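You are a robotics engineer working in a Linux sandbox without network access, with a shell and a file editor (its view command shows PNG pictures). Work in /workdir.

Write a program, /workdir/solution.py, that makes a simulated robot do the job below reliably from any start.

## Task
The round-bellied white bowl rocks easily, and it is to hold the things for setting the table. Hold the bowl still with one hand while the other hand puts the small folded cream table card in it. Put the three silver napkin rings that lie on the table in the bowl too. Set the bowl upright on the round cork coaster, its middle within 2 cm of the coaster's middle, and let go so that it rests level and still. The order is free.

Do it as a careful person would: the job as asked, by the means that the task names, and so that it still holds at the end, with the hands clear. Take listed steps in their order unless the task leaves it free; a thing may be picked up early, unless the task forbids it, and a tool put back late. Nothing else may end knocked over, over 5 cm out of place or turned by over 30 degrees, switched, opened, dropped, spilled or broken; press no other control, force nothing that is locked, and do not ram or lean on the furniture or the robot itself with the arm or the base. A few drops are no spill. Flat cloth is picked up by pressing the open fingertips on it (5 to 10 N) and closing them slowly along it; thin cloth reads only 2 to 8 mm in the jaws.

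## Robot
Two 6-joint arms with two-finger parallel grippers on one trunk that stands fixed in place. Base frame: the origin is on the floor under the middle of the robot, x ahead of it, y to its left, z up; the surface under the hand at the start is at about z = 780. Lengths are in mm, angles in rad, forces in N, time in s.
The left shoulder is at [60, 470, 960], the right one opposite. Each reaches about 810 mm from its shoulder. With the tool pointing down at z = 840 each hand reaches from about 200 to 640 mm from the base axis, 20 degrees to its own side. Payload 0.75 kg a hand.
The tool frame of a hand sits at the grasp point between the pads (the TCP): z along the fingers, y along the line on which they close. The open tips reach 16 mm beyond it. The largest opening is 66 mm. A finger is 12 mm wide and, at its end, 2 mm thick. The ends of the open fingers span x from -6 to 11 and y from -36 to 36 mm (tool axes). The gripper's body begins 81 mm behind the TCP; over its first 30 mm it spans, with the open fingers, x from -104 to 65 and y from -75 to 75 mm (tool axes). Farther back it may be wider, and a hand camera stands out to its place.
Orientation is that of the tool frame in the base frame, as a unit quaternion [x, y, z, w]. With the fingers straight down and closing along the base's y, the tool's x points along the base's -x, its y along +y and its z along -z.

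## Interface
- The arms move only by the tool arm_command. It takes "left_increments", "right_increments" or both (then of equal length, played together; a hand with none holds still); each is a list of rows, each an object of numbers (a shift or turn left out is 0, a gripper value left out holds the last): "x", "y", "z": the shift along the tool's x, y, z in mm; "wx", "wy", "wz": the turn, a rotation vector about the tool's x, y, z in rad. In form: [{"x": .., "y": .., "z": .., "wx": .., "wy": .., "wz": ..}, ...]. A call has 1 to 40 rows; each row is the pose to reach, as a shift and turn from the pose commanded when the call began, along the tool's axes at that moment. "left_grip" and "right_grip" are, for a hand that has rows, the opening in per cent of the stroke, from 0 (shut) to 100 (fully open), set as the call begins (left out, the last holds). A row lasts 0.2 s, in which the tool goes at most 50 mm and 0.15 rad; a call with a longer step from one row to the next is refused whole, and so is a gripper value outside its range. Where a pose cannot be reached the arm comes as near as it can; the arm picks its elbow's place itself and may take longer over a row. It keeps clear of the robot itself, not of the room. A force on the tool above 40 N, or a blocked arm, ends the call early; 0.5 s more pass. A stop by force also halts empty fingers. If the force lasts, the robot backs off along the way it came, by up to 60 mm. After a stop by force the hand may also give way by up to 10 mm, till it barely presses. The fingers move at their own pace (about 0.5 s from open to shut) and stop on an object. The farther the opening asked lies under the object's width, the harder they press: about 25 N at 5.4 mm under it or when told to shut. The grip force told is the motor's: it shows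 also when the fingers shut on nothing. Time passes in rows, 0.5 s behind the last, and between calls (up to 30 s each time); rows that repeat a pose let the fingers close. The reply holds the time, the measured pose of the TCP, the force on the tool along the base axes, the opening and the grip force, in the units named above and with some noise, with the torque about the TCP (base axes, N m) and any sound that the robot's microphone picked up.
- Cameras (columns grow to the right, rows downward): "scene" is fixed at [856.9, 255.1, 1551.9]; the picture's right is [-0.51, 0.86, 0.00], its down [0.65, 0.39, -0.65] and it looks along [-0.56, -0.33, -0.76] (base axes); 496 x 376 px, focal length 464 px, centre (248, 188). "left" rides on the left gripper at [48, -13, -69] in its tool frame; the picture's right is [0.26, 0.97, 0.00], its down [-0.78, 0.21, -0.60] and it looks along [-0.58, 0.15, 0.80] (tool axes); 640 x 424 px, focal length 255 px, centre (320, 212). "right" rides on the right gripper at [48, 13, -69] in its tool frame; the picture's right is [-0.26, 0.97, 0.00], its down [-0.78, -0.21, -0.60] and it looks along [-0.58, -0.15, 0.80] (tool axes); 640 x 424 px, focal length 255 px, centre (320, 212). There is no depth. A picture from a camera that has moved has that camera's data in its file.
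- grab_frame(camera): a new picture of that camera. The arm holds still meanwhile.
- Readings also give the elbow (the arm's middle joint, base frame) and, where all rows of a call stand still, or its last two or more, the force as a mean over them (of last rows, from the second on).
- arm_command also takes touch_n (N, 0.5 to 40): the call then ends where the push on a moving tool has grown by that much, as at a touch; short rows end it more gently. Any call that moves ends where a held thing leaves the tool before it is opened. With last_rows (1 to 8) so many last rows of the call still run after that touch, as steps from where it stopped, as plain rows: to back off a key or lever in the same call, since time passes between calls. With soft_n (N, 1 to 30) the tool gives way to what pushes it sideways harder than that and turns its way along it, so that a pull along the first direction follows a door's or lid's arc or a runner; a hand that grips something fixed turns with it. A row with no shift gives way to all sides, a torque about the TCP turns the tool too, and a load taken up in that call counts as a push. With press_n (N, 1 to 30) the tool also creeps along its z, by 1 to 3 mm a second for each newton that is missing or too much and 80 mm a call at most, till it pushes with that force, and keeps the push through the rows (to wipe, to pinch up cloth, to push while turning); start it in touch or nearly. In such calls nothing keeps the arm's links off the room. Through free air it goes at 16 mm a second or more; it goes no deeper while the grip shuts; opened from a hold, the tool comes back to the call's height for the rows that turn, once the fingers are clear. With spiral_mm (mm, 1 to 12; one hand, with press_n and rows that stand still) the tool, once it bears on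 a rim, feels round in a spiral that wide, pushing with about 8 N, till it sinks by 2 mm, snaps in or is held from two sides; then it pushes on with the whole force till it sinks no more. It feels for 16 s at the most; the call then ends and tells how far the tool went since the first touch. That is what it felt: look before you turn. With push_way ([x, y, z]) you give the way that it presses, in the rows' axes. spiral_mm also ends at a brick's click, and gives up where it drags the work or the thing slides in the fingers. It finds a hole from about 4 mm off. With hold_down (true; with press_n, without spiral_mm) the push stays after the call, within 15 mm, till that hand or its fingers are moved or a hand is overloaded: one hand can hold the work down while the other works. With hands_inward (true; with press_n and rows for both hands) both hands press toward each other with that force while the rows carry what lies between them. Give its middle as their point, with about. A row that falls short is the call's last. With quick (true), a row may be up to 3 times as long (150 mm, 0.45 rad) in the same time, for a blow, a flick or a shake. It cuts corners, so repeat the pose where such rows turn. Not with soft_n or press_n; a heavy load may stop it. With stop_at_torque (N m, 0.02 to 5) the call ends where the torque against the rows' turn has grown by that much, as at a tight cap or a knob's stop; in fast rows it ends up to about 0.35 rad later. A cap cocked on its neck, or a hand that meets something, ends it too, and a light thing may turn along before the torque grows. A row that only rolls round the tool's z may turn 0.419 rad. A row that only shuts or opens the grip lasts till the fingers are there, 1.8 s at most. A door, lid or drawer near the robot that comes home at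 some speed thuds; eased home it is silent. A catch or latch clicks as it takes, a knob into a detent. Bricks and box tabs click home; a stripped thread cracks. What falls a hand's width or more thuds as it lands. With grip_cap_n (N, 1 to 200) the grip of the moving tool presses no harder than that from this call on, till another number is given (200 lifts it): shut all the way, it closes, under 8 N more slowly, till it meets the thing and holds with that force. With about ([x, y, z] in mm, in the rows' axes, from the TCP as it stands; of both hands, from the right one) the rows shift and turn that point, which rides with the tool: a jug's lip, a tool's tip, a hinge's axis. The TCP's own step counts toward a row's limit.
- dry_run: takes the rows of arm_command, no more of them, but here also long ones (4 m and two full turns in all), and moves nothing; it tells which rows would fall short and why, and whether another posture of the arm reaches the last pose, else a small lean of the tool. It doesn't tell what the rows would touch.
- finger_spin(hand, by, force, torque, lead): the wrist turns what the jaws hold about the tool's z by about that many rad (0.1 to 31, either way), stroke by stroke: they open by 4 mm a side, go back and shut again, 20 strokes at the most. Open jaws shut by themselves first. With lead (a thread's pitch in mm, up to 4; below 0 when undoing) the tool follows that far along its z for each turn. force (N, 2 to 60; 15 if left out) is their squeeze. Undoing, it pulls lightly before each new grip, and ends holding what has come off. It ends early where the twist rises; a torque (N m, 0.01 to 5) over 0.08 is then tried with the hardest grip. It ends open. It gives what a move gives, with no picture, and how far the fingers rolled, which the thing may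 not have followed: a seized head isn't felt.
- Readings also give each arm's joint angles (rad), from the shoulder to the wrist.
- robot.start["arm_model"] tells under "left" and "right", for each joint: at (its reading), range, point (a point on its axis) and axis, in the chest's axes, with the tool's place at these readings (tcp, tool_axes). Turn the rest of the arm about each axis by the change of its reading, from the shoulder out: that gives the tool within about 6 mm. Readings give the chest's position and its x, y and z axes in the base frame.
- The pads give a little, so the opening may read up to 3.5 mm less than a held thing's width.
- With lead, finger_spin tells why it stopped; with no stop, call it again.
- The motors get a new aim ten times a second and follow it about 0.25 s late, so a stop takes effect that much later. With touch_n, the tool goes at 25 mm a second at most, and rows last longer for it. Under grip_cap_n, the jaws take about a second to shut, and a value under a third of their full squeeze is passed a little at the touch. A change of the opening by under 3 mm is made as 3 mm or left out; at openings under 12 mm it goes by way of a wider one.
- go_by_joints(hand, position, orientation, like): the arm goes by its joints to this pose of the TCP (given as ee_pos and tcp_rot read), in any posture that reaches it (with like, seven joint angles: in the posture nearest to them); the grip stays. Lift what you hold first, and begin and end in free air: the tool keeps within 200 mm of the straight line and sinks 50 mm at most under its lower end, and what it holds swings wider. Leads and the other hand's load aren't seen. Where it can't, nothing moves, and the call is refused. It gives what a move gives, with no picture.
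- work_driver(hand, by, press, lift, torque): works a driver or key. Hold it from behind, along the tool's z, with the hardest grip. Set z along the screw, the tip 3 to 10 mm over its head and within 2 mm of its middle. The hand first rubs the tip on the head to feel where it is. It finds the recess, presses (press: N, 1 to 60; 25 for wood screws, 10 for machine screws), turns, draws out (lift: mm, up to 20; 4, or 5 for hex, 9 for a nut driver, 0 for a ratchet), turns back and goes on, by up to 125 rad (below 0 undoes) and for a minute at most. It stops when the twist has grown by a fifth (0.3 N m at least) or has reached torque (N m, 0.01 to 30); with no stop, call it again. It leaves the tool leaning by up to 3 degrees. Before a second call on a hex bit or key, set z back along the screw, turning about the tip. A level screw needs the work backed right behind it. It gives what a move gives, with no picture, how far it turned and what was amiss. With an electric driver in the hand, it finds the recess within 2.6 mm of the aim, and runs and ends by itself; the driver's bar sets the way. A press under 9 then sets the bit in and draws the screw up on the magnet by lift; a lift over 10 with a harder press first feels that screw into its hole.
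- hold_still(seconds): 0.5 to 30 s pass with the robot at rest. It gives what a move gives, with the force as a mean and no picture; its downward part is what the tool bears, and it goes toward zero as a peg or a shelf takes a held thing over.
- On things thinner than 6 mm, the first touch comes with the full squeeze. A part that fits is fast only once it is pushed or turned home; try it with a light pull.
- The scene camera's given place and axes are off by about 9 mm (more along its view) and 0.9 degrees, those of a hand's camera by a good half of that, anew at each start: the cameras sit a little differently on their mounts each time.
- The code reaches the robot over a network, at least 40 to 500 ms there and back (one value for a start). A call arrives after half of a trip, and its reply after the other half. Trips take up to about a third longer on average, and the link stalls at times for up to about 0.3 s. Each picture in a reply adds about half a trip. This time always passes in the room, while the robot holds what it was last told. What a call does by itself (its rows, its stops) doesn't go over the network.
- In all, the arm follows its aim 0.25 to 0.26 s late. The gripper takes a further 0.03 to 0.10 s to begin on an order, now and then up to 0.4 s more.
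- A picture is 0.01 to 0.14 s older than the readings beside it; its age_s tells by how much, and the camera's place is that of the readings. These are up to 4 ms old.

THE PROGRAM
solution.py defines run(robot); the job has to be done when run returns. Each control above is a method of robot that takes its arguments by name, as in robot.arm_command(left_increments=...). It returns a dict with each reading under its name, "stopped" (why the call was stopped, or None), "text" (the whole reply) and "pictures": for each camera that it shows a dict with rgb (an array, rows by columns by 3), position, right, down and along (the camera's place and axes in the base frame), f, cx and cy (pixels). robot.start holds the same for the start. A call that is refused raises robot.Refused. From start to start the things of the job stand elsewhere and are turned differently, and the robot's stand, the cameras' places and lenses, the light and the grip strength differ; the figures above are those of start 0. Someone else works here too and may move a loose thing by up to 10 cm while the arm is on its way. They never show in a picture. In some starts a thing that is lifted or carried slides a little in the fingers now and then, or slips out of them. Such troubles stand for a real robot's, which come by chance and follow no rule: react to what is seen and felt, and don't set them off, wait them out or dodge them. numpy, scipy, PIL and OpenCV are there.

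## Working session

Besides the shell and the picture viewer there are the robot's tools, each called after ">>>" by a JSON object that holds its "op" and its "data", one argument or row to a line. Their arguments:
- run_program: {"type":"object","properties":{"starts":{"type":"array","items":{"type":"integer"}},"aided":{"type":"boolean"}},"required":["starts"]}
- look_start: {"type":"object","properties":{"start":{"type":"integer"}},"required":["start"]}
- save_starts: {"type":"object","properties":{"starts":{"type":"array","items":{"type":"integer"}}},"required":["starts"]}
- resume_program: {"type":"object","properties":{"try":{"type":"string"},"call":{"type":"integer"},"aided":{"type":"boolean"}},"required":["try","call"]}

Start 0 reads:
clock: 0.0
left_ee_pos: [268.1, 110.6, 1087.9]
left_tcp_rot: [0.0, 1.0, 0.004, -0.003]
left_contact_force: [-0.6, 0.2, -0.7]
left_wrist_torque: [-0.03, -0.02, 0.02]
left_opening: 66.1
left_gripper_force: 0.1
left_joint angles: [1.045, 0.211, 0.0, 1.203, 0.002, 1.738, 1.044]
left_elbow: [120.9, 364.9, 1241.1]
right_ee_pos: [268.2, -111.1, 1103.6]
right_tcp_rot: [-0.001, 1.0, -0.004, -0.003]
right_contact_force: [0.3, 0.8, -0.4]
right_wrist_torque: [-0.02, 0.03, 0.01]
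right_opening: 66.1
right_gripper_force: 0.0
right_joint angles: [1.045, 0.22, 0.0, 1.138, 0.002, 1.794, 1.042]
right_elbow: [122.0, -362.9, 1240.0]
chest position: [0.1, 0.1, 959.9]
chest axes: [[1.0, 0.0, 0.0], [0.0, 1.0, 0.0], [0.0, 0.0, 1.0]]
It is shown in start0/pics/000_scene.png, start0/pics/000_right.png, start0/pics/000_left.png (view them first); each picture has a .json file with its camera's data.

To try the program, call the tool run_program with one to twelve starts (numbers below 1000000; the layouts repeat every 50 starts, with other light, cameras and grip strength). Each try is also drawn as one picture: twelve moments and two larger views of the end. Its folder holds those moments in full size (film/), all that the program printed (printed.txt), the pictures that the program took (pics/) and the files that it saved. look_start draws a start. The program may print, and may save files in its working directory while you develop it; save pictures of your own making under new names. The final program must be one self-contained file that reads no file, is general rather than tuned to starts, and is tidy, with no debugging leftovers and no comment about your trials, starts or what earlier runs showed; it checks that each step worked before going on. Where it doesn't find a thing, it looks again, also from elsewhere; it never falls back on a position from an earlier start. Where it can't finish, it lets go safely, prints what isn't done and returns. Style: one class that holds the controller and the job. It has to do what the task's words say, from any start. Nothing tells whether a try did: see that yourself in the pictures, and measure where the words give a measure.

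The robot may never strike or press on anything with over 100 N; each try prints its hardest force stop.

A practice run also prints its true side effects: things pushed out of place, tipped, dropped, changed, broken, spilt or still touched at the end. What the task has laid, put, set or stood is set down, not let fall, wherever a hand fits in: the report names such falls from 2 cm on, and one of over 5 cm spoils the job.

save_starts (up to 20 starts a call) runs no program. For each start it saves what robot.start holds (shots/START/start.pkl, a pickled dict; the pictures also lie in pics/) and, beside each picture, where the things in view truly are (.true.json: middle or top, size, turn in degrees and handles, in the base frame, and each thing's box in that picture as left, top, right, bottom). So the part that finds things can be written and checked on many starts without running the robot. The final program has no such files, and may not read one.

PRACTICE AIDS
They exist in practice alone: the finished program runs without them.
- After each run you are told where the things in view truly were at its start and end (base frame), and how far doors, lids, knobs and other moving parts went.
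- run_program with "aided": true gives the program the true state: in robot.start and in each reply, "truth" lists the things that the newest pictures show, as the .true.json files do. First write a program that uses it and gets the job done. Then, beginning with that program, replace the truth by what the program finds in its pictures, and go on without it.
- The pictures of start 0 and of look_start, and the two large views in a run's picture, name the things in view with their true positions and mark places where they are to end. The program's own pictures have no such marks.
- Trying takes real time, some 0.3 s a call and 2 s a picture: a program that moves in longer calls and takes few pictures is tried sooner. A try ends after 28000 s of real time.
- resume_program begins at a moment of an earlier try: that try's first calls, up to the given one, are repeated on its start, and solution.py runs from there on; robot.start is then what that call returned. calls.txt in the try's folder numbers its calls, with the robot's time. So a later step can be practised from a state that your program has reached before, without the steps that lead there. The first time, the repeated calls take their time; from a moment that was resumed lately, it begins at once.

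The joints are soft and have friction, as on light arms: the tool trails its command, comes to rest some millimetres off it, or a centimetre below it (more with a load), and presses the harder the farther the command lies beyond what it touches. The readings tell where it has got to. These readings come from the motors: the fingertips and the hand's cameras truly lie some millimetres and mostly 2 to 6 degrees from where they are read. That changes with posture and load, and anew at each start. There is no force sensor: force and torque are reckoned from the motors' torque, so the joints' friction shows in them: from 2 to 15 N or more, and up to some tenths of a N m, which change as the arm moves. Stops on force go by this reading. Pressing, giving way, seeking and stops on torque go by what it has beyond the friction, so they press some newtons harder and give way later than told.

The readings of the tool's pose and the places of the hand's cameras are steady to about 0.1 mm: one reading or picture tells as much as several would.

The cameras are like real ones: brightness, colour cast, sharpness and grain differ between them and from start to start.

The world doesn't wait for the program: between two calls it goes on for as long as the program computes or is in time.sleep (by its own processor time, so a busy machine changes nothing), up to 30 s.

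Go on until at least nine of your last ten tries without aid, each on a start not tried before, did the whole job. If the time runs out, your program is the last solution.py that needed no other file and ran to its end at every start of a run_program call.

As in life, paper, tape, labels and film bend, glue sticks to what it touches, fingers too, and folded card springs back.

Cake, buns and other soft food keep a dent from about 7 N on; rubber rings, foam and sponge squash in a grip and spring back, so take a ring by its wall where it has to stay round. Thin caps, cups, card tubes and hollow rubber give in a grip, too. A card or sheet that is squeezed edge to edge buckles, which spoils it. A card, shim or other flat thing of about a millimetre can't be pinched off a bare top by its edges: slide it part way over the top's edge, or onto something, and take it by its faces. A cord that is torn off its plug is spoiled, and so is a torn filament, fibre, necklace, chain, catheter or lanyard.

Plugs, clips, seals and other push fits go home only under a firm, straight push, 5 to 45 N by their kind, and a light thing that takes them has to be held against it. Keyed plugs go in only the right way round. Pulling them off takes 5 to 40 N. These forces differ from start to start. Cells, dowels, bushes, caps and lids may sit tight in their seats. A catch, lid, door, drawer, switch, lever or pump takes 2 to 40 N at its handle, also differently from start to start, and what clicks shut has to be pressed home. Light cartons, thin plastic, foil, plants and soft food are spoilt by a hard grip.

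```bash
cd /workdir; ls -laR . | head -50; cat start0/pics/*.json; nproc; free -g; python3 -c "import numpy, scipy, cv2, PIL; print(numpy.__version__, scipy.__version__, cv2.__version__, PIL.__version__)"; python3 --version; pip list 2>/dev/null
```

```text
.:
total 16
drwxr-xr-x  4 agent agent 4096 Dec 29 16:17 .
drwxr-xr-x 22 root  root  4096 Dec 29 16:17 ..
drwxr-xr-x  2 agent agent 4096 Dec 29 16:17 pics
drwxr-xr-x  3 agent agent 4096 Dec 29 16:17 start0

./pics:
total 8
drwxr-xr-x 2 agent agent 4096 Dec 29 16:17 .
drwxr-xr-x 4 agent agent 4096 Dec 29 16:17 ..

./start0:
total 12
drwxr-xr-x 3 agent agent 4096 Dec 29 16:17 .
drwxr-xr-x 4 agent agent 4096 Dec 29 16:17 ..
drwxr-xr-x 2 agent agent 4096 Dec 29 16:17 pics

./start0/pics:
total 920
drwxr-xr-x 2 agent agent   4096 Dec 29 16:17 .
drwxr-xr-x 3 agent agent   4096 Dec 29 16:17 ..
-rw-r--r-- 1 agent agent    195 Jan  1  1970 000_left.json
-rw-r--r-- 1 agent agent 331440 Jan  1  1970 000_left.png
-rw-r--r-- 1 agent agent    197 Jan  1  1970 000_right.json
-rw-r--r-- 1 agent agent 307856 Jan  1  1970 000_right.png
-rw-r--r-- 1 agent agent    195 Jan  1  1970 000_scene.json
-rw-r--r-- 1 agent agent 276611 Jan  1  1970 000_scene.png
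{"position": [220.6, 97.4, 1158.1], "right": [-0.2554, 0.9667, 0.0115], "down": [0.7789, 0.1988, 0.5949], "along": [0.5728, 0.1609, -0.8038], "f": 255.3, "cx": 320.0, "cy": 212.0, "age_s": 0.022}{"position": [220.8, -97.7, 1173.1], "right": [0.254, 0.9672, -0.0081], "down": [0.7794, -0.1998, 0.5939], "along": [0.5727, -0.1572, -0.8045], "f": 255.3, "cx": 320.0, "cy": 212.0, "age_s": 0.025}{"position": [856.9, 255.1, 1551.9], "right": [-0.5137, 0.8579, 0.0], "down": [0.6518, 0.3903, -0.6502], "along": [-0.5578, -0.334, -0.7598], "f": 464.5, "cx": 248.0, "cy": 188.0, "age_s": 0.087}2
               total        used        free      shared  buff/cache   available
Mem:               3           0           3           0           0           3
Swap:              0           0           0
2.3.5 1.16.1 4.12.0 12.3.0
Python 3.13.15
```

View /workdir/start0/pics/000_scene.png

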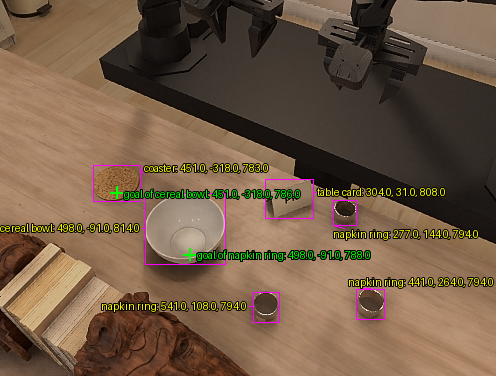

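View /workdir/start0/pics/000_right.png

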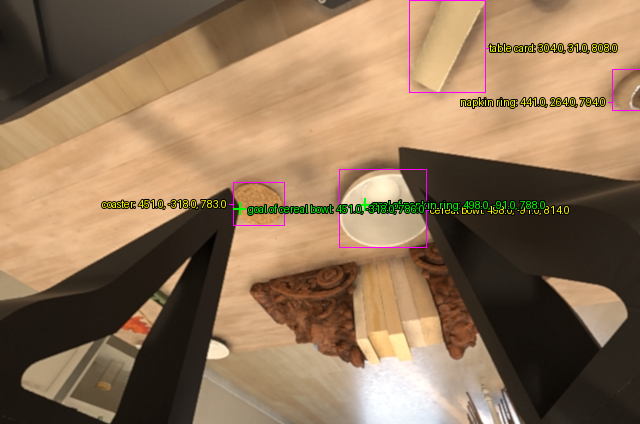

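View /workdir/start0/pics/000_left.png

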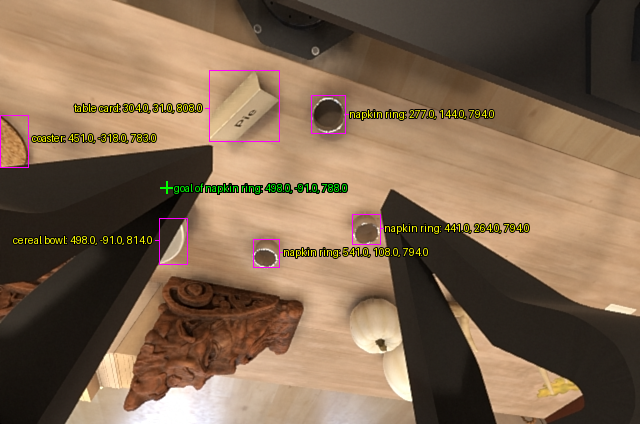

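>>> {"op": "save_starts", "data": {
  "starts": [0,1,2,3,4,5,6,7,8,9,10,11,12,13,14,15,16,17,18,19]
}}

```text
shots/0: start.pkl, pics/000_scene.true.json, pics/000_right.true.json, pics/000_left.true.json
shots/1: start.pkl, pics/000_scene.true.json, pics/000_right.true.json, pics/000_left.true.json
shots/2: start.pkl, pics/000_scene.true.json, pics/000_right.true.json, pics/000_left.true.json
shots/3: start.pkl, pics/000_scene.true.json, pics/000_right.true.json, pics/000_left.true.json
shots/4: start.pkl, pics/000_scene.true.json, pics/000_right.true.json, pics/000_left.true.json
shots/5: start.pkl, pics/000_scene.true.json, pics/000_right.true.json, pics/000_left.true.json
shots/6: start.pkl, pics/000_scene.true.json, pics/000_right.true.json, pics/000_left.true.json
shots/7: start.pkl, pics/000_scene.true.json, pics/000_right.true.json, pics/000_left.true.json
shots/8: start.pkl, pics/000_scene.true.json, pics/000_right.true.json, pics/000_left.true.json
shots/9: start.pkl, pics/000_scene.true.json, pics/000_right.true.json, pics/000_left.true.json
shots/10: start.pkl, pics/000_scene.true.json, pics/000_right.true.json, pics/000_left.true.json
shots/11: start.pkl, pics/000_scene.true.json, pics/000_right.true.json, pics/000_left.true.json
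shots/12: start.pkl, pics/000_scene.true.json, pics/000_right.true.json, pics/000_left.true.json
shots/13: start.pkl, pics/000_scene.true.json, pics/000_right.true.json, pics/000_left.true.json
shots/14: start.pkl, pics/000_scene.true.json, pics/000_right.true.json, pics/000_left.true.json
shots/15: start.pkl, pics/000_scene.true.json, pics/000_right.true.json, pics/000_left.true.json
shots/16: start.pkl, pics/000_scene.true.json, pics/000_right.true.json, pics/000_left.true.json
shots/17: start.pkl, pics/000_scene.true.json, pics/000_right.true.json, pics/000_left.true.json
shots/18: start.pkl, pics/000_scene.true.json, pics/000_right.true.json, pics/000_left.true.json
shots/19: start.pkl, pics/000_scene.true.json, pics/000_right.true.json, pics/000_left.true.json
```

```bash
cd /workdir; ls -R shots/0; cat shots/0/pics/000_scene.true.json; echo; python3 -c "
import pickle
d=pickle.load(open('shots/0/start.pkl','rb'))
for k,v in d.items():
    if k=='pictures':
        for c,p in v.items(): print(c,{a:(b if a!='rgb' else b.shape) for a,b in p.items()})
    else: print(k,v)
"
```

```text
shots/0:
pics
start.pkl

shots/0/pics:
000_left.json
000_left.png
000_left.true.json
000_right.json
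000_right.png
000_right.true.json
000_scene.json
000_scene.png
000_scene.true.json
{"time_s": 0.0, "things": [{"name": "cereal bowl", "centre": [498.0, -91.0, 814.0], "size": [150.0, 148.0, 68.0], "yaw": 91.0, "tilt": 0, "foot_top_z": [780.0, 848.0], "box": [145, 193, 225, 264]}, {"name": "table card", "centre": [304.0, 31.0, 808.0], "size": [90.0, 46.0, 55.0], "yaw": 145.0, "tilt": 0, "foot_top_z": [780.0, 835.0], "handles": [[304.0, 31.0, 828.0]], "box": [265, 179, 313, 218]}, {"name": "bowl", "top": [498.0, -91.0, 788.0], "size": [54.0, 54.0], "yaw": 91.0}, {"name": "napkin ring", "centre": [541.0, 108.0, 794.0], "size": [46.0, 46.0, 28.0], "yaw": -109.0, "tilt": 0, "foot_top_z": [780.0, 808.0], "box": [253, 292, 279, 322]}, {"name": "napkin ring", "centre": [277.0, 144.0, 794.0], "size": [46.0, 46.0, 28.0], "yaw": 110.0, "tilt": 0, "foot_top_z": [780.0, 808.0], "box": [333, 200, 356, 225]}, {"name": "napkin ring", "centre": [441.0, 264.0, 794.0], "size": [46.0, 46.0, 28.0], "yaw": -17.0, "tilt": 0, "foot_top_z": [780.0, 808.0], "box": [356, 289, 384, 319]}, {"name": "coaster", "top": [451.0, -318.0, 786.0], "size": [80.0, 80.0], "yaw": -117.0}, {"name": "coaster", "centre": [451.0, -318.0, 783.0], "size": [100.0, 100.0, 6.0], "yaw": -117.0, "tilt": 0, "foot_top_z": [780.0, 786.0], "box": [93, 165, 140, 201]}]}
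stopped None
text clock: 0.0
left_ee_pos: [268.1, 110.6, 1087.9]
left_tcp_rot: [0.0, 1.0, 0.004, -0.003]
left_contact_force: [-0.6, 0.2, -0.7]
left_wrist_torque: [-0.03, -0.02, 0.02]
left_opening: 66.1
left_gripper_force: 0.1
left_joint angles: [1.045, 0.211, 0.0, 1.203, 0.002, 1.738, 1.044]
left_elbow: [120.9, 364.9, 1241.1]
right_ee_pos: [268.2, -111.1, 1103.6]
right_tcp_rot: [-0.001, 1.0, -0.004, -0.003]
right_contact_force: [0.3, 0.8, -0.4]
right_wrist_torque: [-0.02, 0.03, 0.01]
right_opening: 66.1
right_gripper_force: 0.0
right_joint angles: [1.045, 0.22, 0.0, 1.138, 0.002, 1.794, 1.042]
right_elbow: [122.0, -362.9, 1240.0]
chest position: [0.1, 0.1, 959.9]
chest axes: [[1.0, 0.0, 0.0], [0.0, 1.0, 0.0], [0.0, 0.0, 1.0]]
clock 0.0
left_ee_pos [268.1, 110.6, 1087.9]
left_tcp_rot [0.0, 1.0, 0.004, -0.003]
left_contact_force [-0.6, 0.2, -0.7]
left_wrist_torque [-0.03, -0.02, 0.02]
left_opening 66.1
left_gripper_force 0.1
left_joint angles [1.045, 0.211, 0.0, 1.203, 0.002, 1.738, 1.044]
left_elbow [120.9, 364.9, 1241.1]
right_ee_pos [268.2, -111.1, 1103.6]
right_tcp_rot [-0.001, 1.0, -0.004, -0.003]
right_contact_force [0.3, 0.8, -0.4]
right_wrist_torque [-0.02, 0.03, 0.01]
right_opening 66.1
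right_gripper_force 0.0
right_joint angles [1.045, 0.22, 0.0, 1.138, 0.002, 1.794, 1.042]
right_elbow [122.0, -362.9, 1240.0]
chest position [0.1, 0.1, 959.9]
chest axes [[1.0, 0.0, 0.0], [0.0, 1.0, 0.0], [0.0, 0.0, 1.0]]
scene {'position': array([ 856.9,  255.1, 1551.9]), 'right': array([-0.5137,  0.8579,  0.    ]), 'down': array([ 0.6518,  0.3903, -0.6502]), 'along': array([-0.5578, -0.334 , -0.7598]), 'f': 464.5, 'cx': 248.0, 'cy': 188.0, 'age_s': 0.087, 'rgb': (376, 496, 3)}
right {'position': array([ 220.8,  -97.7, 1173.1]), 'right': array([ 0.254 ,  0.9672, -0.0081]), 'down': array([ 0.7794, -0.1998,  0.5939]), 'along': array([ 0.5727, -0.1572, -0.8045]), 'f': 255.3, 'cx': 320.0, 'cy': 212.0, 'age_s': 0.025, 'rgb': (424, 640, 3)}
left {'position': array([ 220.6,   97.4, 1158.1]), 'right': array([-0.2554,  0.9667,  0.0115]), 'down': array([0.7789, 0.1988, 0.5949]), 'along': array([ 0.5728,  0.1609, -0.8038]), 'f': 255.3, 'cx': 320.0, 'cy': 212.0, 'age_s': 0.022, 'rgb': (424, 640, 3)}
arm_model {'left': {'at': [1.0451, 0.21153, 0.0, 1.20201, 0.00105, 1.73817, 1.04371], 'range': [[-3.05433, 3.05433], [-1.81514, 1.22173], [0.0, 0.0], [0.03491, 3.10669], [-3.05433, 3.05433], [-1.8326, 2.19911], [-3.05433, 3.05433]], 'point': [[60.0, 470.0, -48.0], [60.0, 470.0, 0.0], [60.0, 470.0, 0.0], [120.8, 365.1, 280.8], [220.0, 194.3, 312.1], [269.5, 108.8, 327.8], [268.9, 109.7, 223.0]], 'axis': [[0.0, 0.0, -1.0], [0.865, 0.5018, 0.0], [0.0, 0.0, 0.0], [0.865, 0.5018, 0.0], [-0.4956, 0.8543, -0.1565], [0.8651, 0.5016, -0.0011], [0.0061, -0.0083, 0.9999]], 'slides': [False, False, False, False, False, False, False], 'tcp': [268.4, 110.5, 128.0], 'tool_axes': [[-1.0, 0.0007, 0.0053], [0.0008, 1.0, 0.0083], [-0.0053, 0.0083, -1.0]]}, 'right': {'at': [1.04493, 0.22009, 0.0, 1.13778,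 0.00087, 1.79455, 1.04249], 'range': [[-3.05433, 3.05433], [-1.81514, 1.22173], [0.0, 0.0], [0.03491, 3.10669], [-3.05433, 3.05433], [-1.8326, 2.19911], [-3.05433, 3.05433]], 'point': [[60.0, -470.0, -48.1], [60.0, -470.0, 0.0], [60.0, -470.0, 0.0], [122.0, -363.1, 279.8], [220.2, -194.0, 322.0], [269.2, -109.5, 343.2], [268.6, -110.4, 238.5]], 'axis': [[0.0, 0.0, 1.0], [-0.8649, 0.502, 0.0], [0.0, 0.0, 0.0], [-0.8649, 0.502, 0.0], [0.4907, 0.8453, 0.2114], [-0.865, 0.5018, 0.0009], [-0.0062, -0.0088, -0.9999]], 'slides': [False, False, False, False, False, False, False], 'tcp': [268.1, -111.3, 143.5], 'tool_axes': [[-1.0, -0.0018, 0.0054], [-0.0018, 1.0, -0.0088], [-0.0054, -0.0088, -0.9999]]}}
```

>>> {"op": "save_starts", "data": {
  "starts": [20,21,22,23,24,25,26,27,28,29,30,31,32,33,34,35,36,37,38,39]
}}

```text
shots/20: start.pkl, pics/000_scene.true.json, pics/000_right.true.json, pics/000_left.true.json
shots/21: start.pkl, pics/000_scene.true.json, pics/000_right.true.json, pics/000_left.true.json
shots/22: start.pkl, pics/000_scene.true.json, pics/000_right.true.json, pics/000_left.true.json
shots/23: start.pkl, pics/000_scene.true.json, pics/000_right.true.json, pics/000_left.true.json
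shots/24: start.pkl, pics/000_scene.true.json, pics/000_right.true.json, pics/000_left.true.json
shots/25: start.pkl, pics/000_scene.true.json, pics/000_right.true.json, pics/000_left.true.json
shots/26: start.pkl, pics/000_scene.true.json, pics/000_right.true.json, pics/000_left.true.json
shots/27: start.pkl, pics/000_scene.true.json, pics/000_right.true.json, pics/000_left.true.json
shots/28: start.pkl, pics/000_scene.true.json, pics/000_right.true.json, pics/000_left.true.json
shots/29: start.pkl, pics/000_scene.true.json, pics/000_right.true.json, pics/000_left.true.json
shots/30: start.pkl, pics/000_scene.true.json, pics/000_right.true.json, pics/000_left.true.json
shots/31: start.pkl, pics/000_scene.true.json, pics/000_right.true.json, pics/000_left.true.json
shots/32: start.pkl, pics/000_scene.true.json, pics/000_right.true.json, pics/000_left.true.json
shots/33: start.pkl, pics/000_scene.true.json, pics/000_right.true.json, pics/000_left.true.json
shots/34: start.pkl, pics/000_scene.true.json, pics/000_right.true.json, pics/000_left.true.json
shots/35: start.pkl, pics/000_scene.true.json, pics/000_right.true.json, pics/000_left.true.json
shots/36: start.pkl, pics/000_scene.true.json, pics/000_right.true.json, pics/000_left.true.json
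shots/37: start.pkl, pics/000_scene.true.json, pics/000_right.true.json, pics/000_left.true.json
shots/38: start.pkl, pics/000_scene.true.json, pics/000_right.true.json, pics/000_left.true.json
shots/39: start.pkl, pics/000_scene.true.json, pics/000_right.true.json, pics/000_left.true.json
```

```bash
cd /workdir; mkdir -p dev; cat > dev/mont.py <<'E'
import sys, numpy as np, cv2
def mont(files,out,cols=4,scale=1.0,labels=None):
    ims=[cv2.imread(f) if isinstance(f,str) else f for f in files]
    ims=[cv2.resize(i,None,fx=scale,fy=scale,interpolation=cv2.INTER_AREA if scale<1 else cv2.INTER_CUBIC) for i in ims]
    h=max(i.shape[0] for i in ims); w=max(i.shape[1] for i in ims)
    rows=(len(ims)+cols-1)//cols
    M=np.zeros((rows*h,cols*w,3),np.uint8)
    for k,i in enumerate(ims):
        i=i.copy()
        if labels: cv2.putText(i,str(labels[k]),(4,16),0,0.55,(0,255,255),2)
        M[k//cols*h:k//cols*h+i.shape[0],k%cols*w:k%cols*w+i.shape[1]]=i
    cv2.imwrite(out,M)
E
python3 -c "
import sys; sys.path.insert(0,'dev')
from mont import mont
mont([f'shots/{i}/pics/000_scene.png' for i in range(12)],'dev/m0.png',4,1,list(range(12)))
mont([f'shots/{i}/pics/000_scene.png' for i in range(12,20)],'dev/m1.png',4,1,list(range(12,20)))
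"
```

```text
(no output)
```

View /workdir/dev/m0.png

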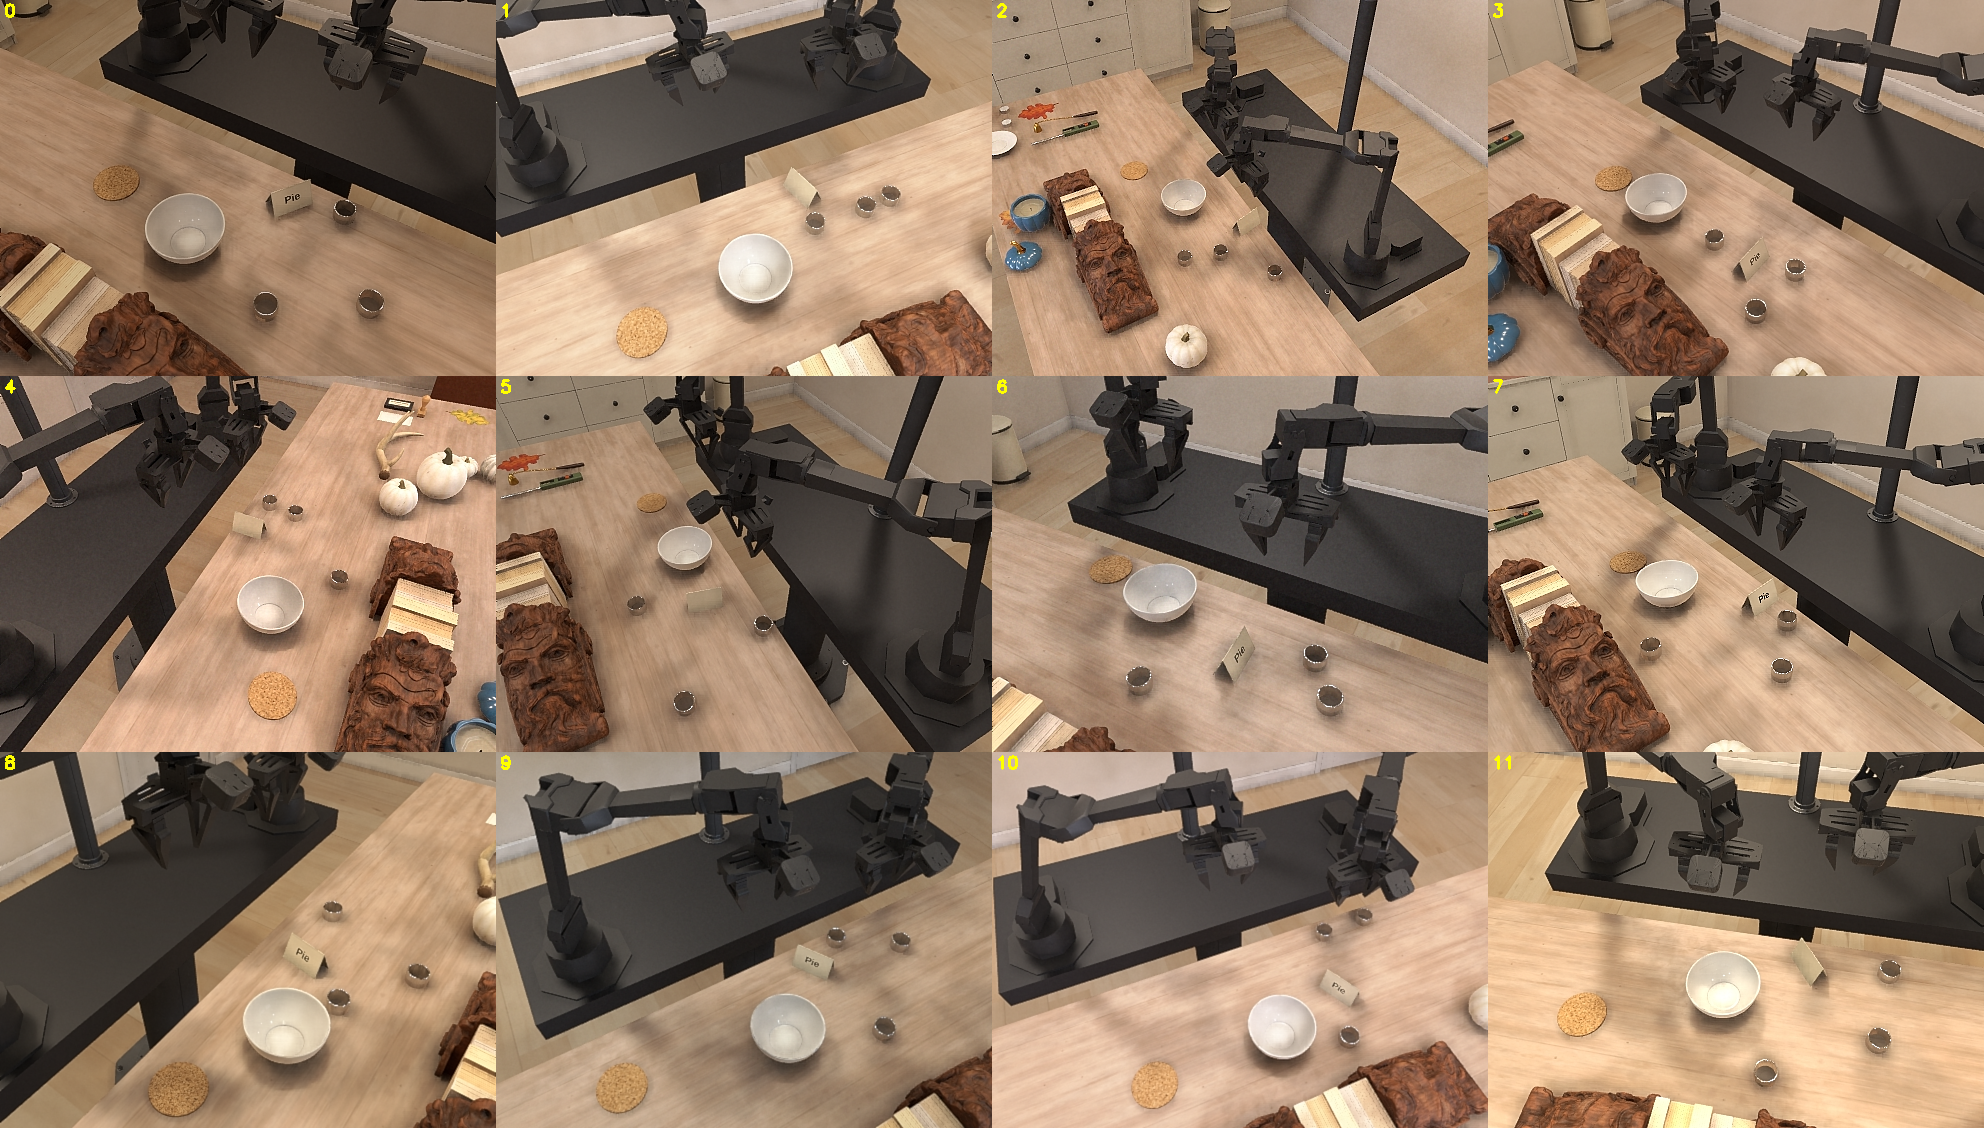

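```bash
cd /workdir; python3 -c "
import json,pickle,numpy as np
for i in range(40):
    T={}
    th=[]
    for c in ['scene','left','right']:
        for t in json.load(open(f'shots/{i}/pics/000_{c}.true.json'))['things']:
            if 'centre' in t:
                k=(t['name'],tuple(t['centre']))
                T.setdefault(k,(t,[]))[1].append(c[0])
    d=pickle.load(open(f'shots/{i}/start.pkl','rb'))
    s=''
    for k in sorted(T):
        t,c=T[k]
        s+=f\"{k[0].split()[-1][:4]} {[int(v) for v in k[1][:2]]}\"+(f\" y{t['yaw']:.0f}\" if 'card' in k[0] else '')+('' if 's' in c else '!')+' '
    print(i,s, set((k[0],tuple(T[k][0]['size']),T[k][0]['foot_top_z'][0]) for k in T) if i<1 else set(T[k][0]['foot_top_z'][0] for k in T))
S=set()
for i in range(40):
    for t in json.load(open(f'shots/{i}/pics/000_scene.true.json'))['things']: S.add((t['name'],tuple(t['size'])))
    d=pickle.load(open(f'shots/{i}/start.pkl','rb'))
    p=d['pictures']
    print(i,p['scene']['position'],p['scene']['f'],p['scene']['rgb'].shape,p['left']['f'],p['left']['rgb'].shape,d['left_ee_pos'],d['right_ee_pos'],d['chest position'])
print(S)
"
```

```text
0 bowl [498, -91] coas [451, -318] ring [277, 144] ring [441, 264] ring [541, 108] card [304, 31] y145  {('napkin ring', (46.0, 46.0, 28.0), 780.0), ('cereal bowl', (150.0, 148.0, 68.0), 780.0), ('coaster', (100.0, 100.0, 6.0), 780.0), ('table card', (90.0, 46.0, 55.0), 780.0)}
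1 bowl [518, -103] ring [451, 77] ring [455, 279] ring [459, 208] card [351, 98] y-166  {780.0}
2 bowl [427, -31] coas [512, -292] ring [305, 357] ring [413, 209] ring [520, 177] card [281, 140] y15  {780.0}
3 bowl [486, -186] coas [481, -371] ring [414, 189] ring [468, -9] ring [556, 191] card [459, 96] y-175  {780.0}
4 bowl [496, -108] ring [343, 271] ring [431, 256] ring [616, 60] card [329, 149] y178  {780.0}
5 bowl [398, -122] coas [410, -423] ring [314, 179] ring [555, 272] ring [574, -20] card [412, 41] y-14  {780.0}
6 bowl [347, -179] coas [295, -368] book [739, 74] ring [332, 155] ring [406, 209] ring [523, -107] card [398, 19] y-178  {780.0}
7 book [746, -323] bowl [453, -124] coas [456, -326] book [741, -160] ring [289, 127] ring [403, 233] ring [583, 8] book [743, -99] book [742, -66] card [288, 31] y-172 book [743, -128] book [743, -189]  {780.0}
8 bowl [468, -156] coas [373, -335] ring [366, 216] ring [505, -24] ring [604, 131] card [394, 46] y-13  {780.0}
9 bowl [433, -160] ring [264, 97] ring [353, 227] ring [518, 33] card [300, 4] y31  {780.0}
10 bowl [505, -23] book [739, 174] pump [645, 465] ring [275, 352] ring [280, 219] ring [571, 121] book [742, 34] card [451, 169] y27  {780.0}
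11 bowl [412, -107] coas [503, -388] book [741, -110] ring [291, 236] ring [458, 212] ring [563, 4] card [300, 64] y-144 book [743, -78] book [743, -139]  {780.0}
12 bowl [458, -205] coas [459, -363] book [739, 74] ring [362, 212] ring [412, 134] ring [515, -63] card [307, 48] y8  {780.0}
13 bowl [460, -106] coas [440, -339] ring [340, 47] ring [387, 157] ring [486, 156] card [259, 84] y79  {780.0}
14 bowl [309, -100] coas [444, -341] ring [268, 268] ring [477, 167] ring [490, 298] card [288, 71] y119  {780.0}
15 bowl [460, -270] coas [367, -443] book [739, 74] ring [271, 195] ring [455, 131] ring [514, -113] book [743, -99] book [742, -66] card [286, 40] y-158  {780.0}
16 bowl [389, -67] ring [375, 312] ring [387, 161] ring [588, 137] card [462, 94] y92  {780.0}
17 bowl [431, -93] coas [405, -415] ring [300, 205] ring [483, 207] ring [491, 100] card [324, 93] y155  {780.0}
18 bowl [380, -118] coas [376, -364] book [739, 124] pump [645, 415] ring [403, 263] ring [486, 286] ring [547, 33] card [395, 88] y-153  {780.0}
19 bowl [440, -88] coas [438, -301] book [739, 174] book [741, -60] pump [645, 465] ring [304, 307] ring [439, 202] ring [565, 68] card [270, 224] y19 book [743, -28] book [743, -89]  {780.0}
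20 bowl [357, -97] coas [443, -344] ring [313, 308] ring [422, 228] ring [430, 87] card [293, 89] y108 book [743, -139]  {780.0}
21 bowl [355, -133] coas [330, -396] ring [394, 214] ring [525, 164] ring [589, 62] card [392, 82] y98  {780.0}
22 bowl [297, -38] coas [292, -229] book [739, 174] book [741, -60] pump [645, 465] ring [356, 323] ring [403, 251] ring [521, 311] book [743, 1] book [742, 34] card [363, 120] y-113 book [743, -28] book [743, -89]  {780.0}
23 book [746, -273] bowl [324, -204] coas [503, -344] book [741, -110] ring [295, 198] ring [486, 173] ring [509, -3] book [743, -49] card [391, 147] y-113 book [743, -78] book [743, -139]  {780.0}
24 bowl [498, -142] coas [458, -456] ring [426, 201] ring [517, 107] ring [623, 50] card [377, 36] y85  {780.0}
25 bowl [517, -129] coas [324, -342] ring [466, 253] ring [546, 192] ring [570, 17] card [409, 49] y58  {780.0}
26 bowl [406, -122] coas [390, -345] ring [478, 315] ring [530, 182] ring [577, 24] card [346, 94] y140  {780.0}
27 bowl [358, -75] coas [508, -245] ring [448, 199] ring [502, 303] ring [617, 156] card [418, 93] y-87  {780.0}
28 bowl [535, -47] coas [525, -283] ring [302, 298] ring [622, 113] ring [626, 232] card [393, 214] y132  {780.0}
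29 bowl [512, -164] coas [384, -424] ring [351, 144] ring [432, 2] ring [448, 237] card [330, -54] y76  {780.0}
30 bowl [485, -50] coas [352, -360] ring [312, 254] ring [551, 333] ring [583, 171] card [421, 211] y110  {780.0}
31 bowl [324, 1] coas [496, -304] ring [292, 311] ring [360, 207] ring [504, 212] card [266, 155] y-100  {780.0}
32 bowl [452, -4] coas [469, -188] book [741, -10] ring [351, 337] ring [528, 233] ring [552, 147] book [743, 51] card [296, 176] y69 book [743, 22] book [743, -39]  {780.0}
33 bowl [543, -222] coas [383, -444] ring [405, 191] ring [473, -32] ring [498, 164] card [324, 7] y115  {780.0}
34 bowl [407, -143] coas [465, -385] ring [387, 195] ring [535, 52] ring [613, 262] card [321, 45] y83  {780.0}
35 bowl [449, -177] coas [493, -416] book [739, 74] ring [286, 132] ring [445, 133] ring [548, 42] card [364, 35] y-28  {780.0}
36 bowl [443, -244] book [739, 74] ring [383, 209] ring [446, 115] ring [519, 90] card [286, 5] y-37  {780.0}
37 bowl [465, -95] coas [524, -342] book [741, -110] ring [364, 54] ring [452, 168] ring [550, 133] card [256, 14] y-95 book [743, -139]  {780.0}
38 bowl [327, -96] coas [268, -283] ring [274, 229] ring [522, 11] ring [556, 139] card [325, 138] y79  {780.0}
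39 bowl [396, -104] coas [502, -431] ring [325, 263] ring [441, 29] ring [542, 34] card [302, 85] y-83  {780.0}
0 [ 856.9  255.1 1551.9] 464.5 (376, 496, 3) 255.3 (424, 640, 3) [268.1, 110.6, 1087.9] [268.2, -111.1, 1103.6] [0.1, 0.1, 959.9]
1 [ 879.  -263.6 1634. ] 419.2 (376, 496, 3) 255.3 (424, 640, 3) [308.3, 174.5, 1066.3] [266.8, -114.0, 1093.5] [-0.2, 0.2, 960.0]
2 [ 861.4 1124.4 2046.6] 516.5 (376, 496, 3) 255.3 (424, 640, 3) [339.9, 243.7, 1081.7] [287.9, -37.2, 1064.6] [0.0, -0.1, 960.1]
3 [1047.7  569.3 1726.1] 516.5 (376, 496, 3) 255.3 (424, 640, 3) [277.5, 83.6, 1061.4] [315.9, -160.5, 1034.5] [-0.1, -0.0, 960.0]
4 [ 659.4 -573.5 1536.2] 382.3 (376, 496, 3) 255.3 (424, 640, 3) [322.5, 146.8, 1034.1] [275.3, -91.1, 1074.9] [-0.0, -0.1, 959.8]
5 [ 589.   591.2 1566.3] 368.4 (376, 496, 3) 255.3 (424, 640, 3) [333.8, 119.4, 1033.9] [307.1, -176.9, 1088.5] [-0.0, -0.0, 960.0]
6 [ 862.6  279.8 1470.1] 449.8 (376, 496, 3) 255.3 (424, 640, 3) [343.8, 87.0, 1032.3] [298.5, -190.6, 1110.9] [-0.1, 0.1, 960.0]
7 [ 918.8  745.5 1592.4] 516.5 (376, 496, 3) 255.3 (424, 640, 3) [336.6, 110.8, 1033.2] [366.7, -201.3, 1034.2] [-0.1, 0.0, 960.0]
8 [ 720.6 -635.4 1512.5] 485.5 (376, 496, 3) 255.3 (424, 640, 3) [279.1, 80.0, 1094.5] [296.6, -194.1, 1142.6] [0.0, -0.1, 959.9]
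9 [ 778.8 -456.2 1643.4] 445.1 (376, 496, 3) 255.3 (424, 640, 3) [335.4, 115.3, 1033.0] [314.5, -162.6, 1105.2] [0.0, -0.0, 960.1]
10 [ 815.5 -257.4 1660.8] 397.1 (376, 496, 3) 255.3 (424, 640, 3) [369.9, 196.3, 1033.7] [280.6, -73.6, 1098.6] [-0.1, 0.0, 960.2]
11 [ 878.8    6.9 1643.7] 453.4 (376, 496, 3) 255.3 (424, 640, 3) [268.8, 109.7, 1065.5] [328.9, -130.0, 1034.2] [0.1, -0.0, 960.1]
12 [ 934.   267.1 1406.4] 451.3 (376, 496, 3) 255.3 (424, 640, 3) [338.5, 104.3, 1033.1] [299.1, -189.7, 1091.3] [-0.0, 0.2, 960.0]
13 [ 623.5 -658.6 1518.4] 425.3 (376, 496, 3) 255.3 (424, 640, 3) [277.3, 85.6, 1099.5] [313.1, -165.1, 1065.3] [-0.2, -0.0, 959.9]
14 [ 700.8 -459.5 1658. ] 402.6 (376, 496, 3) 255.3 (424, 640, 3) [314.9, 162.6, 1068.0] [283.3, -62.7, 1081.5] [-0.1, -0.0, 960.0]
15 [ 983.7  193.2 1456.1] 508.4 (376, 496, 3) 255.3 (424, 640, 3) [353.3, 25.3, 1031.7] [375.3, -319.3, 1104.4] [0.0, 0.0, 960.1]
16 [ 890.3 -168.5 1686.5] 455.3 (376, 496, 3) 255.3 (424, 640, 3) [327.6, 134.4, 1034.0] [276.8, -86.5, 1095.6] [0.1, -0.0, 960.0]
17 [ 732.3 -371.9 1707.3] 433.8 (376, 496, 3) 255.3 (424, 640, 3) [333.4, 121.1, 1032.8] [311.2, -169.6, 1112.4] [0.0, 0.1, 960.0]
18 [ 366.9 -766.2 1479.4] 412.5 (376, 496, 3) 255.3 (424, 640, 3) [368.1, 199.3, 1034.4] [277.1, -85.2, 1081.9] [-0.1, 0.1, 960.0]
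19 [ 705.4 -413.3 1597.6] 395.4 (376, 496, 3) 255.3 (424, 640, 3) [356.1, 219.2, 1034.9] [339.0, -102.3, 1033.4] [0.0, 0.2, 960.1]
20 [ 831.   644.3 1829. ] 516.5 (376, 496, 3) 255.3 (424, 640, 3) [260.1, 128.9, 1103.5] [327.7, -134.7, 1033.8] [0.1, -0.0, 960.0]
21 [ 899.7  280.1 1494.5] 403.7 (376, 496, 3) 255.3 (424, 640, 3) [328.7, 133.3, 1034.0] [308.9, -173.1, 1104.4] [0.1, -0.0, 960.0]
22 [ 781.2 -206.9 1676.4] 516.5 (376, 496, 3) 255.3 (424, 640, 3) [406.7, 333.1, 1055.3] [353.7, -24.5, 1031.7] [-0.0, 0.2, 960.0]
23 [ 732.4  488.3 1418.6] 387.9 (376, 496, 3) 255.3 (424, 640, 3) [327.0, 136.3, 1061.0] [366.3, -201.9, 1034.9] [-0.0, -0.2, 960.0]
24 [1064.6  584.4 1674.5] 516.5 (376, 496, 3) 255.3 (424, 640, 3) [327.3, 136.0, 1033.9] [301.3, -186.1, 1102.3] [-0.0, -0.1, 960.0]
25 [ 984.  -324.5 1465.9] 490.8 (376, 496, 3) 255.3 (424, 640, 3) [330.8, 127.2, 1033.5] [319.3, -152.7, 1034.6] [-0.0, 0.1, 960.0]
26 [ 318.2 -793.5 1394.2] 420.3 (376, 496, 3) 255.3 (424, 640, 3) [332.6, 121.8, 1034.0] [311.7, -168.2, 1054.7] [0.1, 0.0, 959.9]
27 [ 828.2  585.3 1382.4] 400.4 (376, 496, 3) 255.3 (424, 640, 3) [320.9, 149.1, 1034.4] [347.1, -69.6, 1032.6] [-0.2, 0.1, 959.9]
28 [ 718.5 -536.3 1570.7] 393.8 (376, 496, 3) 255.3 (424, 640, 3) [360.7, 212.7, 1034.5] [335.7, -112.1, 1033.5] [0.1, -0.1, 960.1]
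29 [ 706.6  336.4 1634.3] 431.7 (376, 496, 3) 255.3 (424, 640, 3) [278.6, 81.9, 1063.0] [298.9, -190.4, 1087.5] [-0.1, -0.0, 960.1]
30 [ 709.   538.4 1622.3] 366.4 (376, 496, 3) 255.3 (424, 640, 3) [293.1, 199.0, 1136.4] [340.1, -98.7, 1033.0] [-0.0, 0.0, 960.1]
31 [ 894.6 -167.5 1574.8] 425.6 (376, 496, 3) 255.3 (424, 640, 3) [274.9, 224.0, 1143.7] [281.3, -70.5, 1099.8] [-0.0, -0.0, 960.0]
32 [ 935.2 -295.  1363.2] 468.9 (376, 496, 3) 255.3 (424, 640, 3) [344.7, 238.0, 1096.0] [351.0, -46.8, 1032.6] [0.1, -0.1, 960.1]
33 [1035.3 -159.4 1510.9] 479.5 (376, 496, 3) 255.3 (424, 640, 3) [279.4, 79.6, 1081.4] [356.8, -281.5, 1098.4] [0.1, -0.1, 959.9]
34 [ 910.2 -180.6 1722.6] 488.2 (376, 496, 3) 255.3 (424, 640, 3) [269.6, 108.2, 1070.1] [322.7, -145.1, 1033.6] [-0.1, -0.1, 960.0]
35 [ 940.7 -492.4 1439.8] 431.0 (376, 496, 3) 255.3 (424, 640, 3) [337.0, 108.2, 1034.2] [308.5, -174.2, 1110.0] [0.0, -0.1, 960.2]
36 [1025.  -160.1 1487.3] 421.4 (376, 496, 3) 255.3 (424, 640, 3) [347.6, 71.6, 1032.8] [287.0, -208.4, 1131.2] [-0.1, -0.1, 960.1]
37 [ 774.4 -202.1 1682.3] 385.8 (376, 496, 3) 255.3 (424, 640, 3) [329.7, 130.5, 1034.0] [331.0, -126.4, 1033.8] [-0.1, -0.2, 959.9]
38 [ 914.3  349.6 1376.8] 401.4 (376, 496, 3) 255.3 (424, 640, 3) [325.1, 141.2, 1060.1] [320.9, -148.6, 1033.8] [-0.0, 0.0, 960.1]
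39 [ 922.6 -356.7 1576. ] 416.7 (376, 496, 3) 255.3 (424, 640, 3) [327.5, 135.1, 1033.5] [361.2, -210.5, 1034.3] [-0.1, 0.1, 960.1]
{('table card', (90.0, 46.0, 55.0)), ('short pale coverless book', (110.0, 31.0, 147.0)), ('bowl', (54.0, 54.0)), ('coaster', (80.0, 80.0)), ('cereal bowl', (150.0, 148.0, 68.0)), ('short tan coverless book', (108.0, 34.0, 146.0)), ('medium white pumpkin', (107.0, 112.0, 106.0)), ('coaster', (100.0, 100.0, 6.0)), ('glue-stained coverless book', (112.0, 37.0, 160.0)), ('brown carved bookend', (183.0, 278.0, 195.0)), ('dark carved bookend', (183.0, 278.0, 196.0)), ('thin coverless book', (114.0, 21.0, 170.0)), ('napkin ring', (46.0, 46.0, 28.0)), ('tall coverless book', (116.0, 27.0, 169.0))}
```

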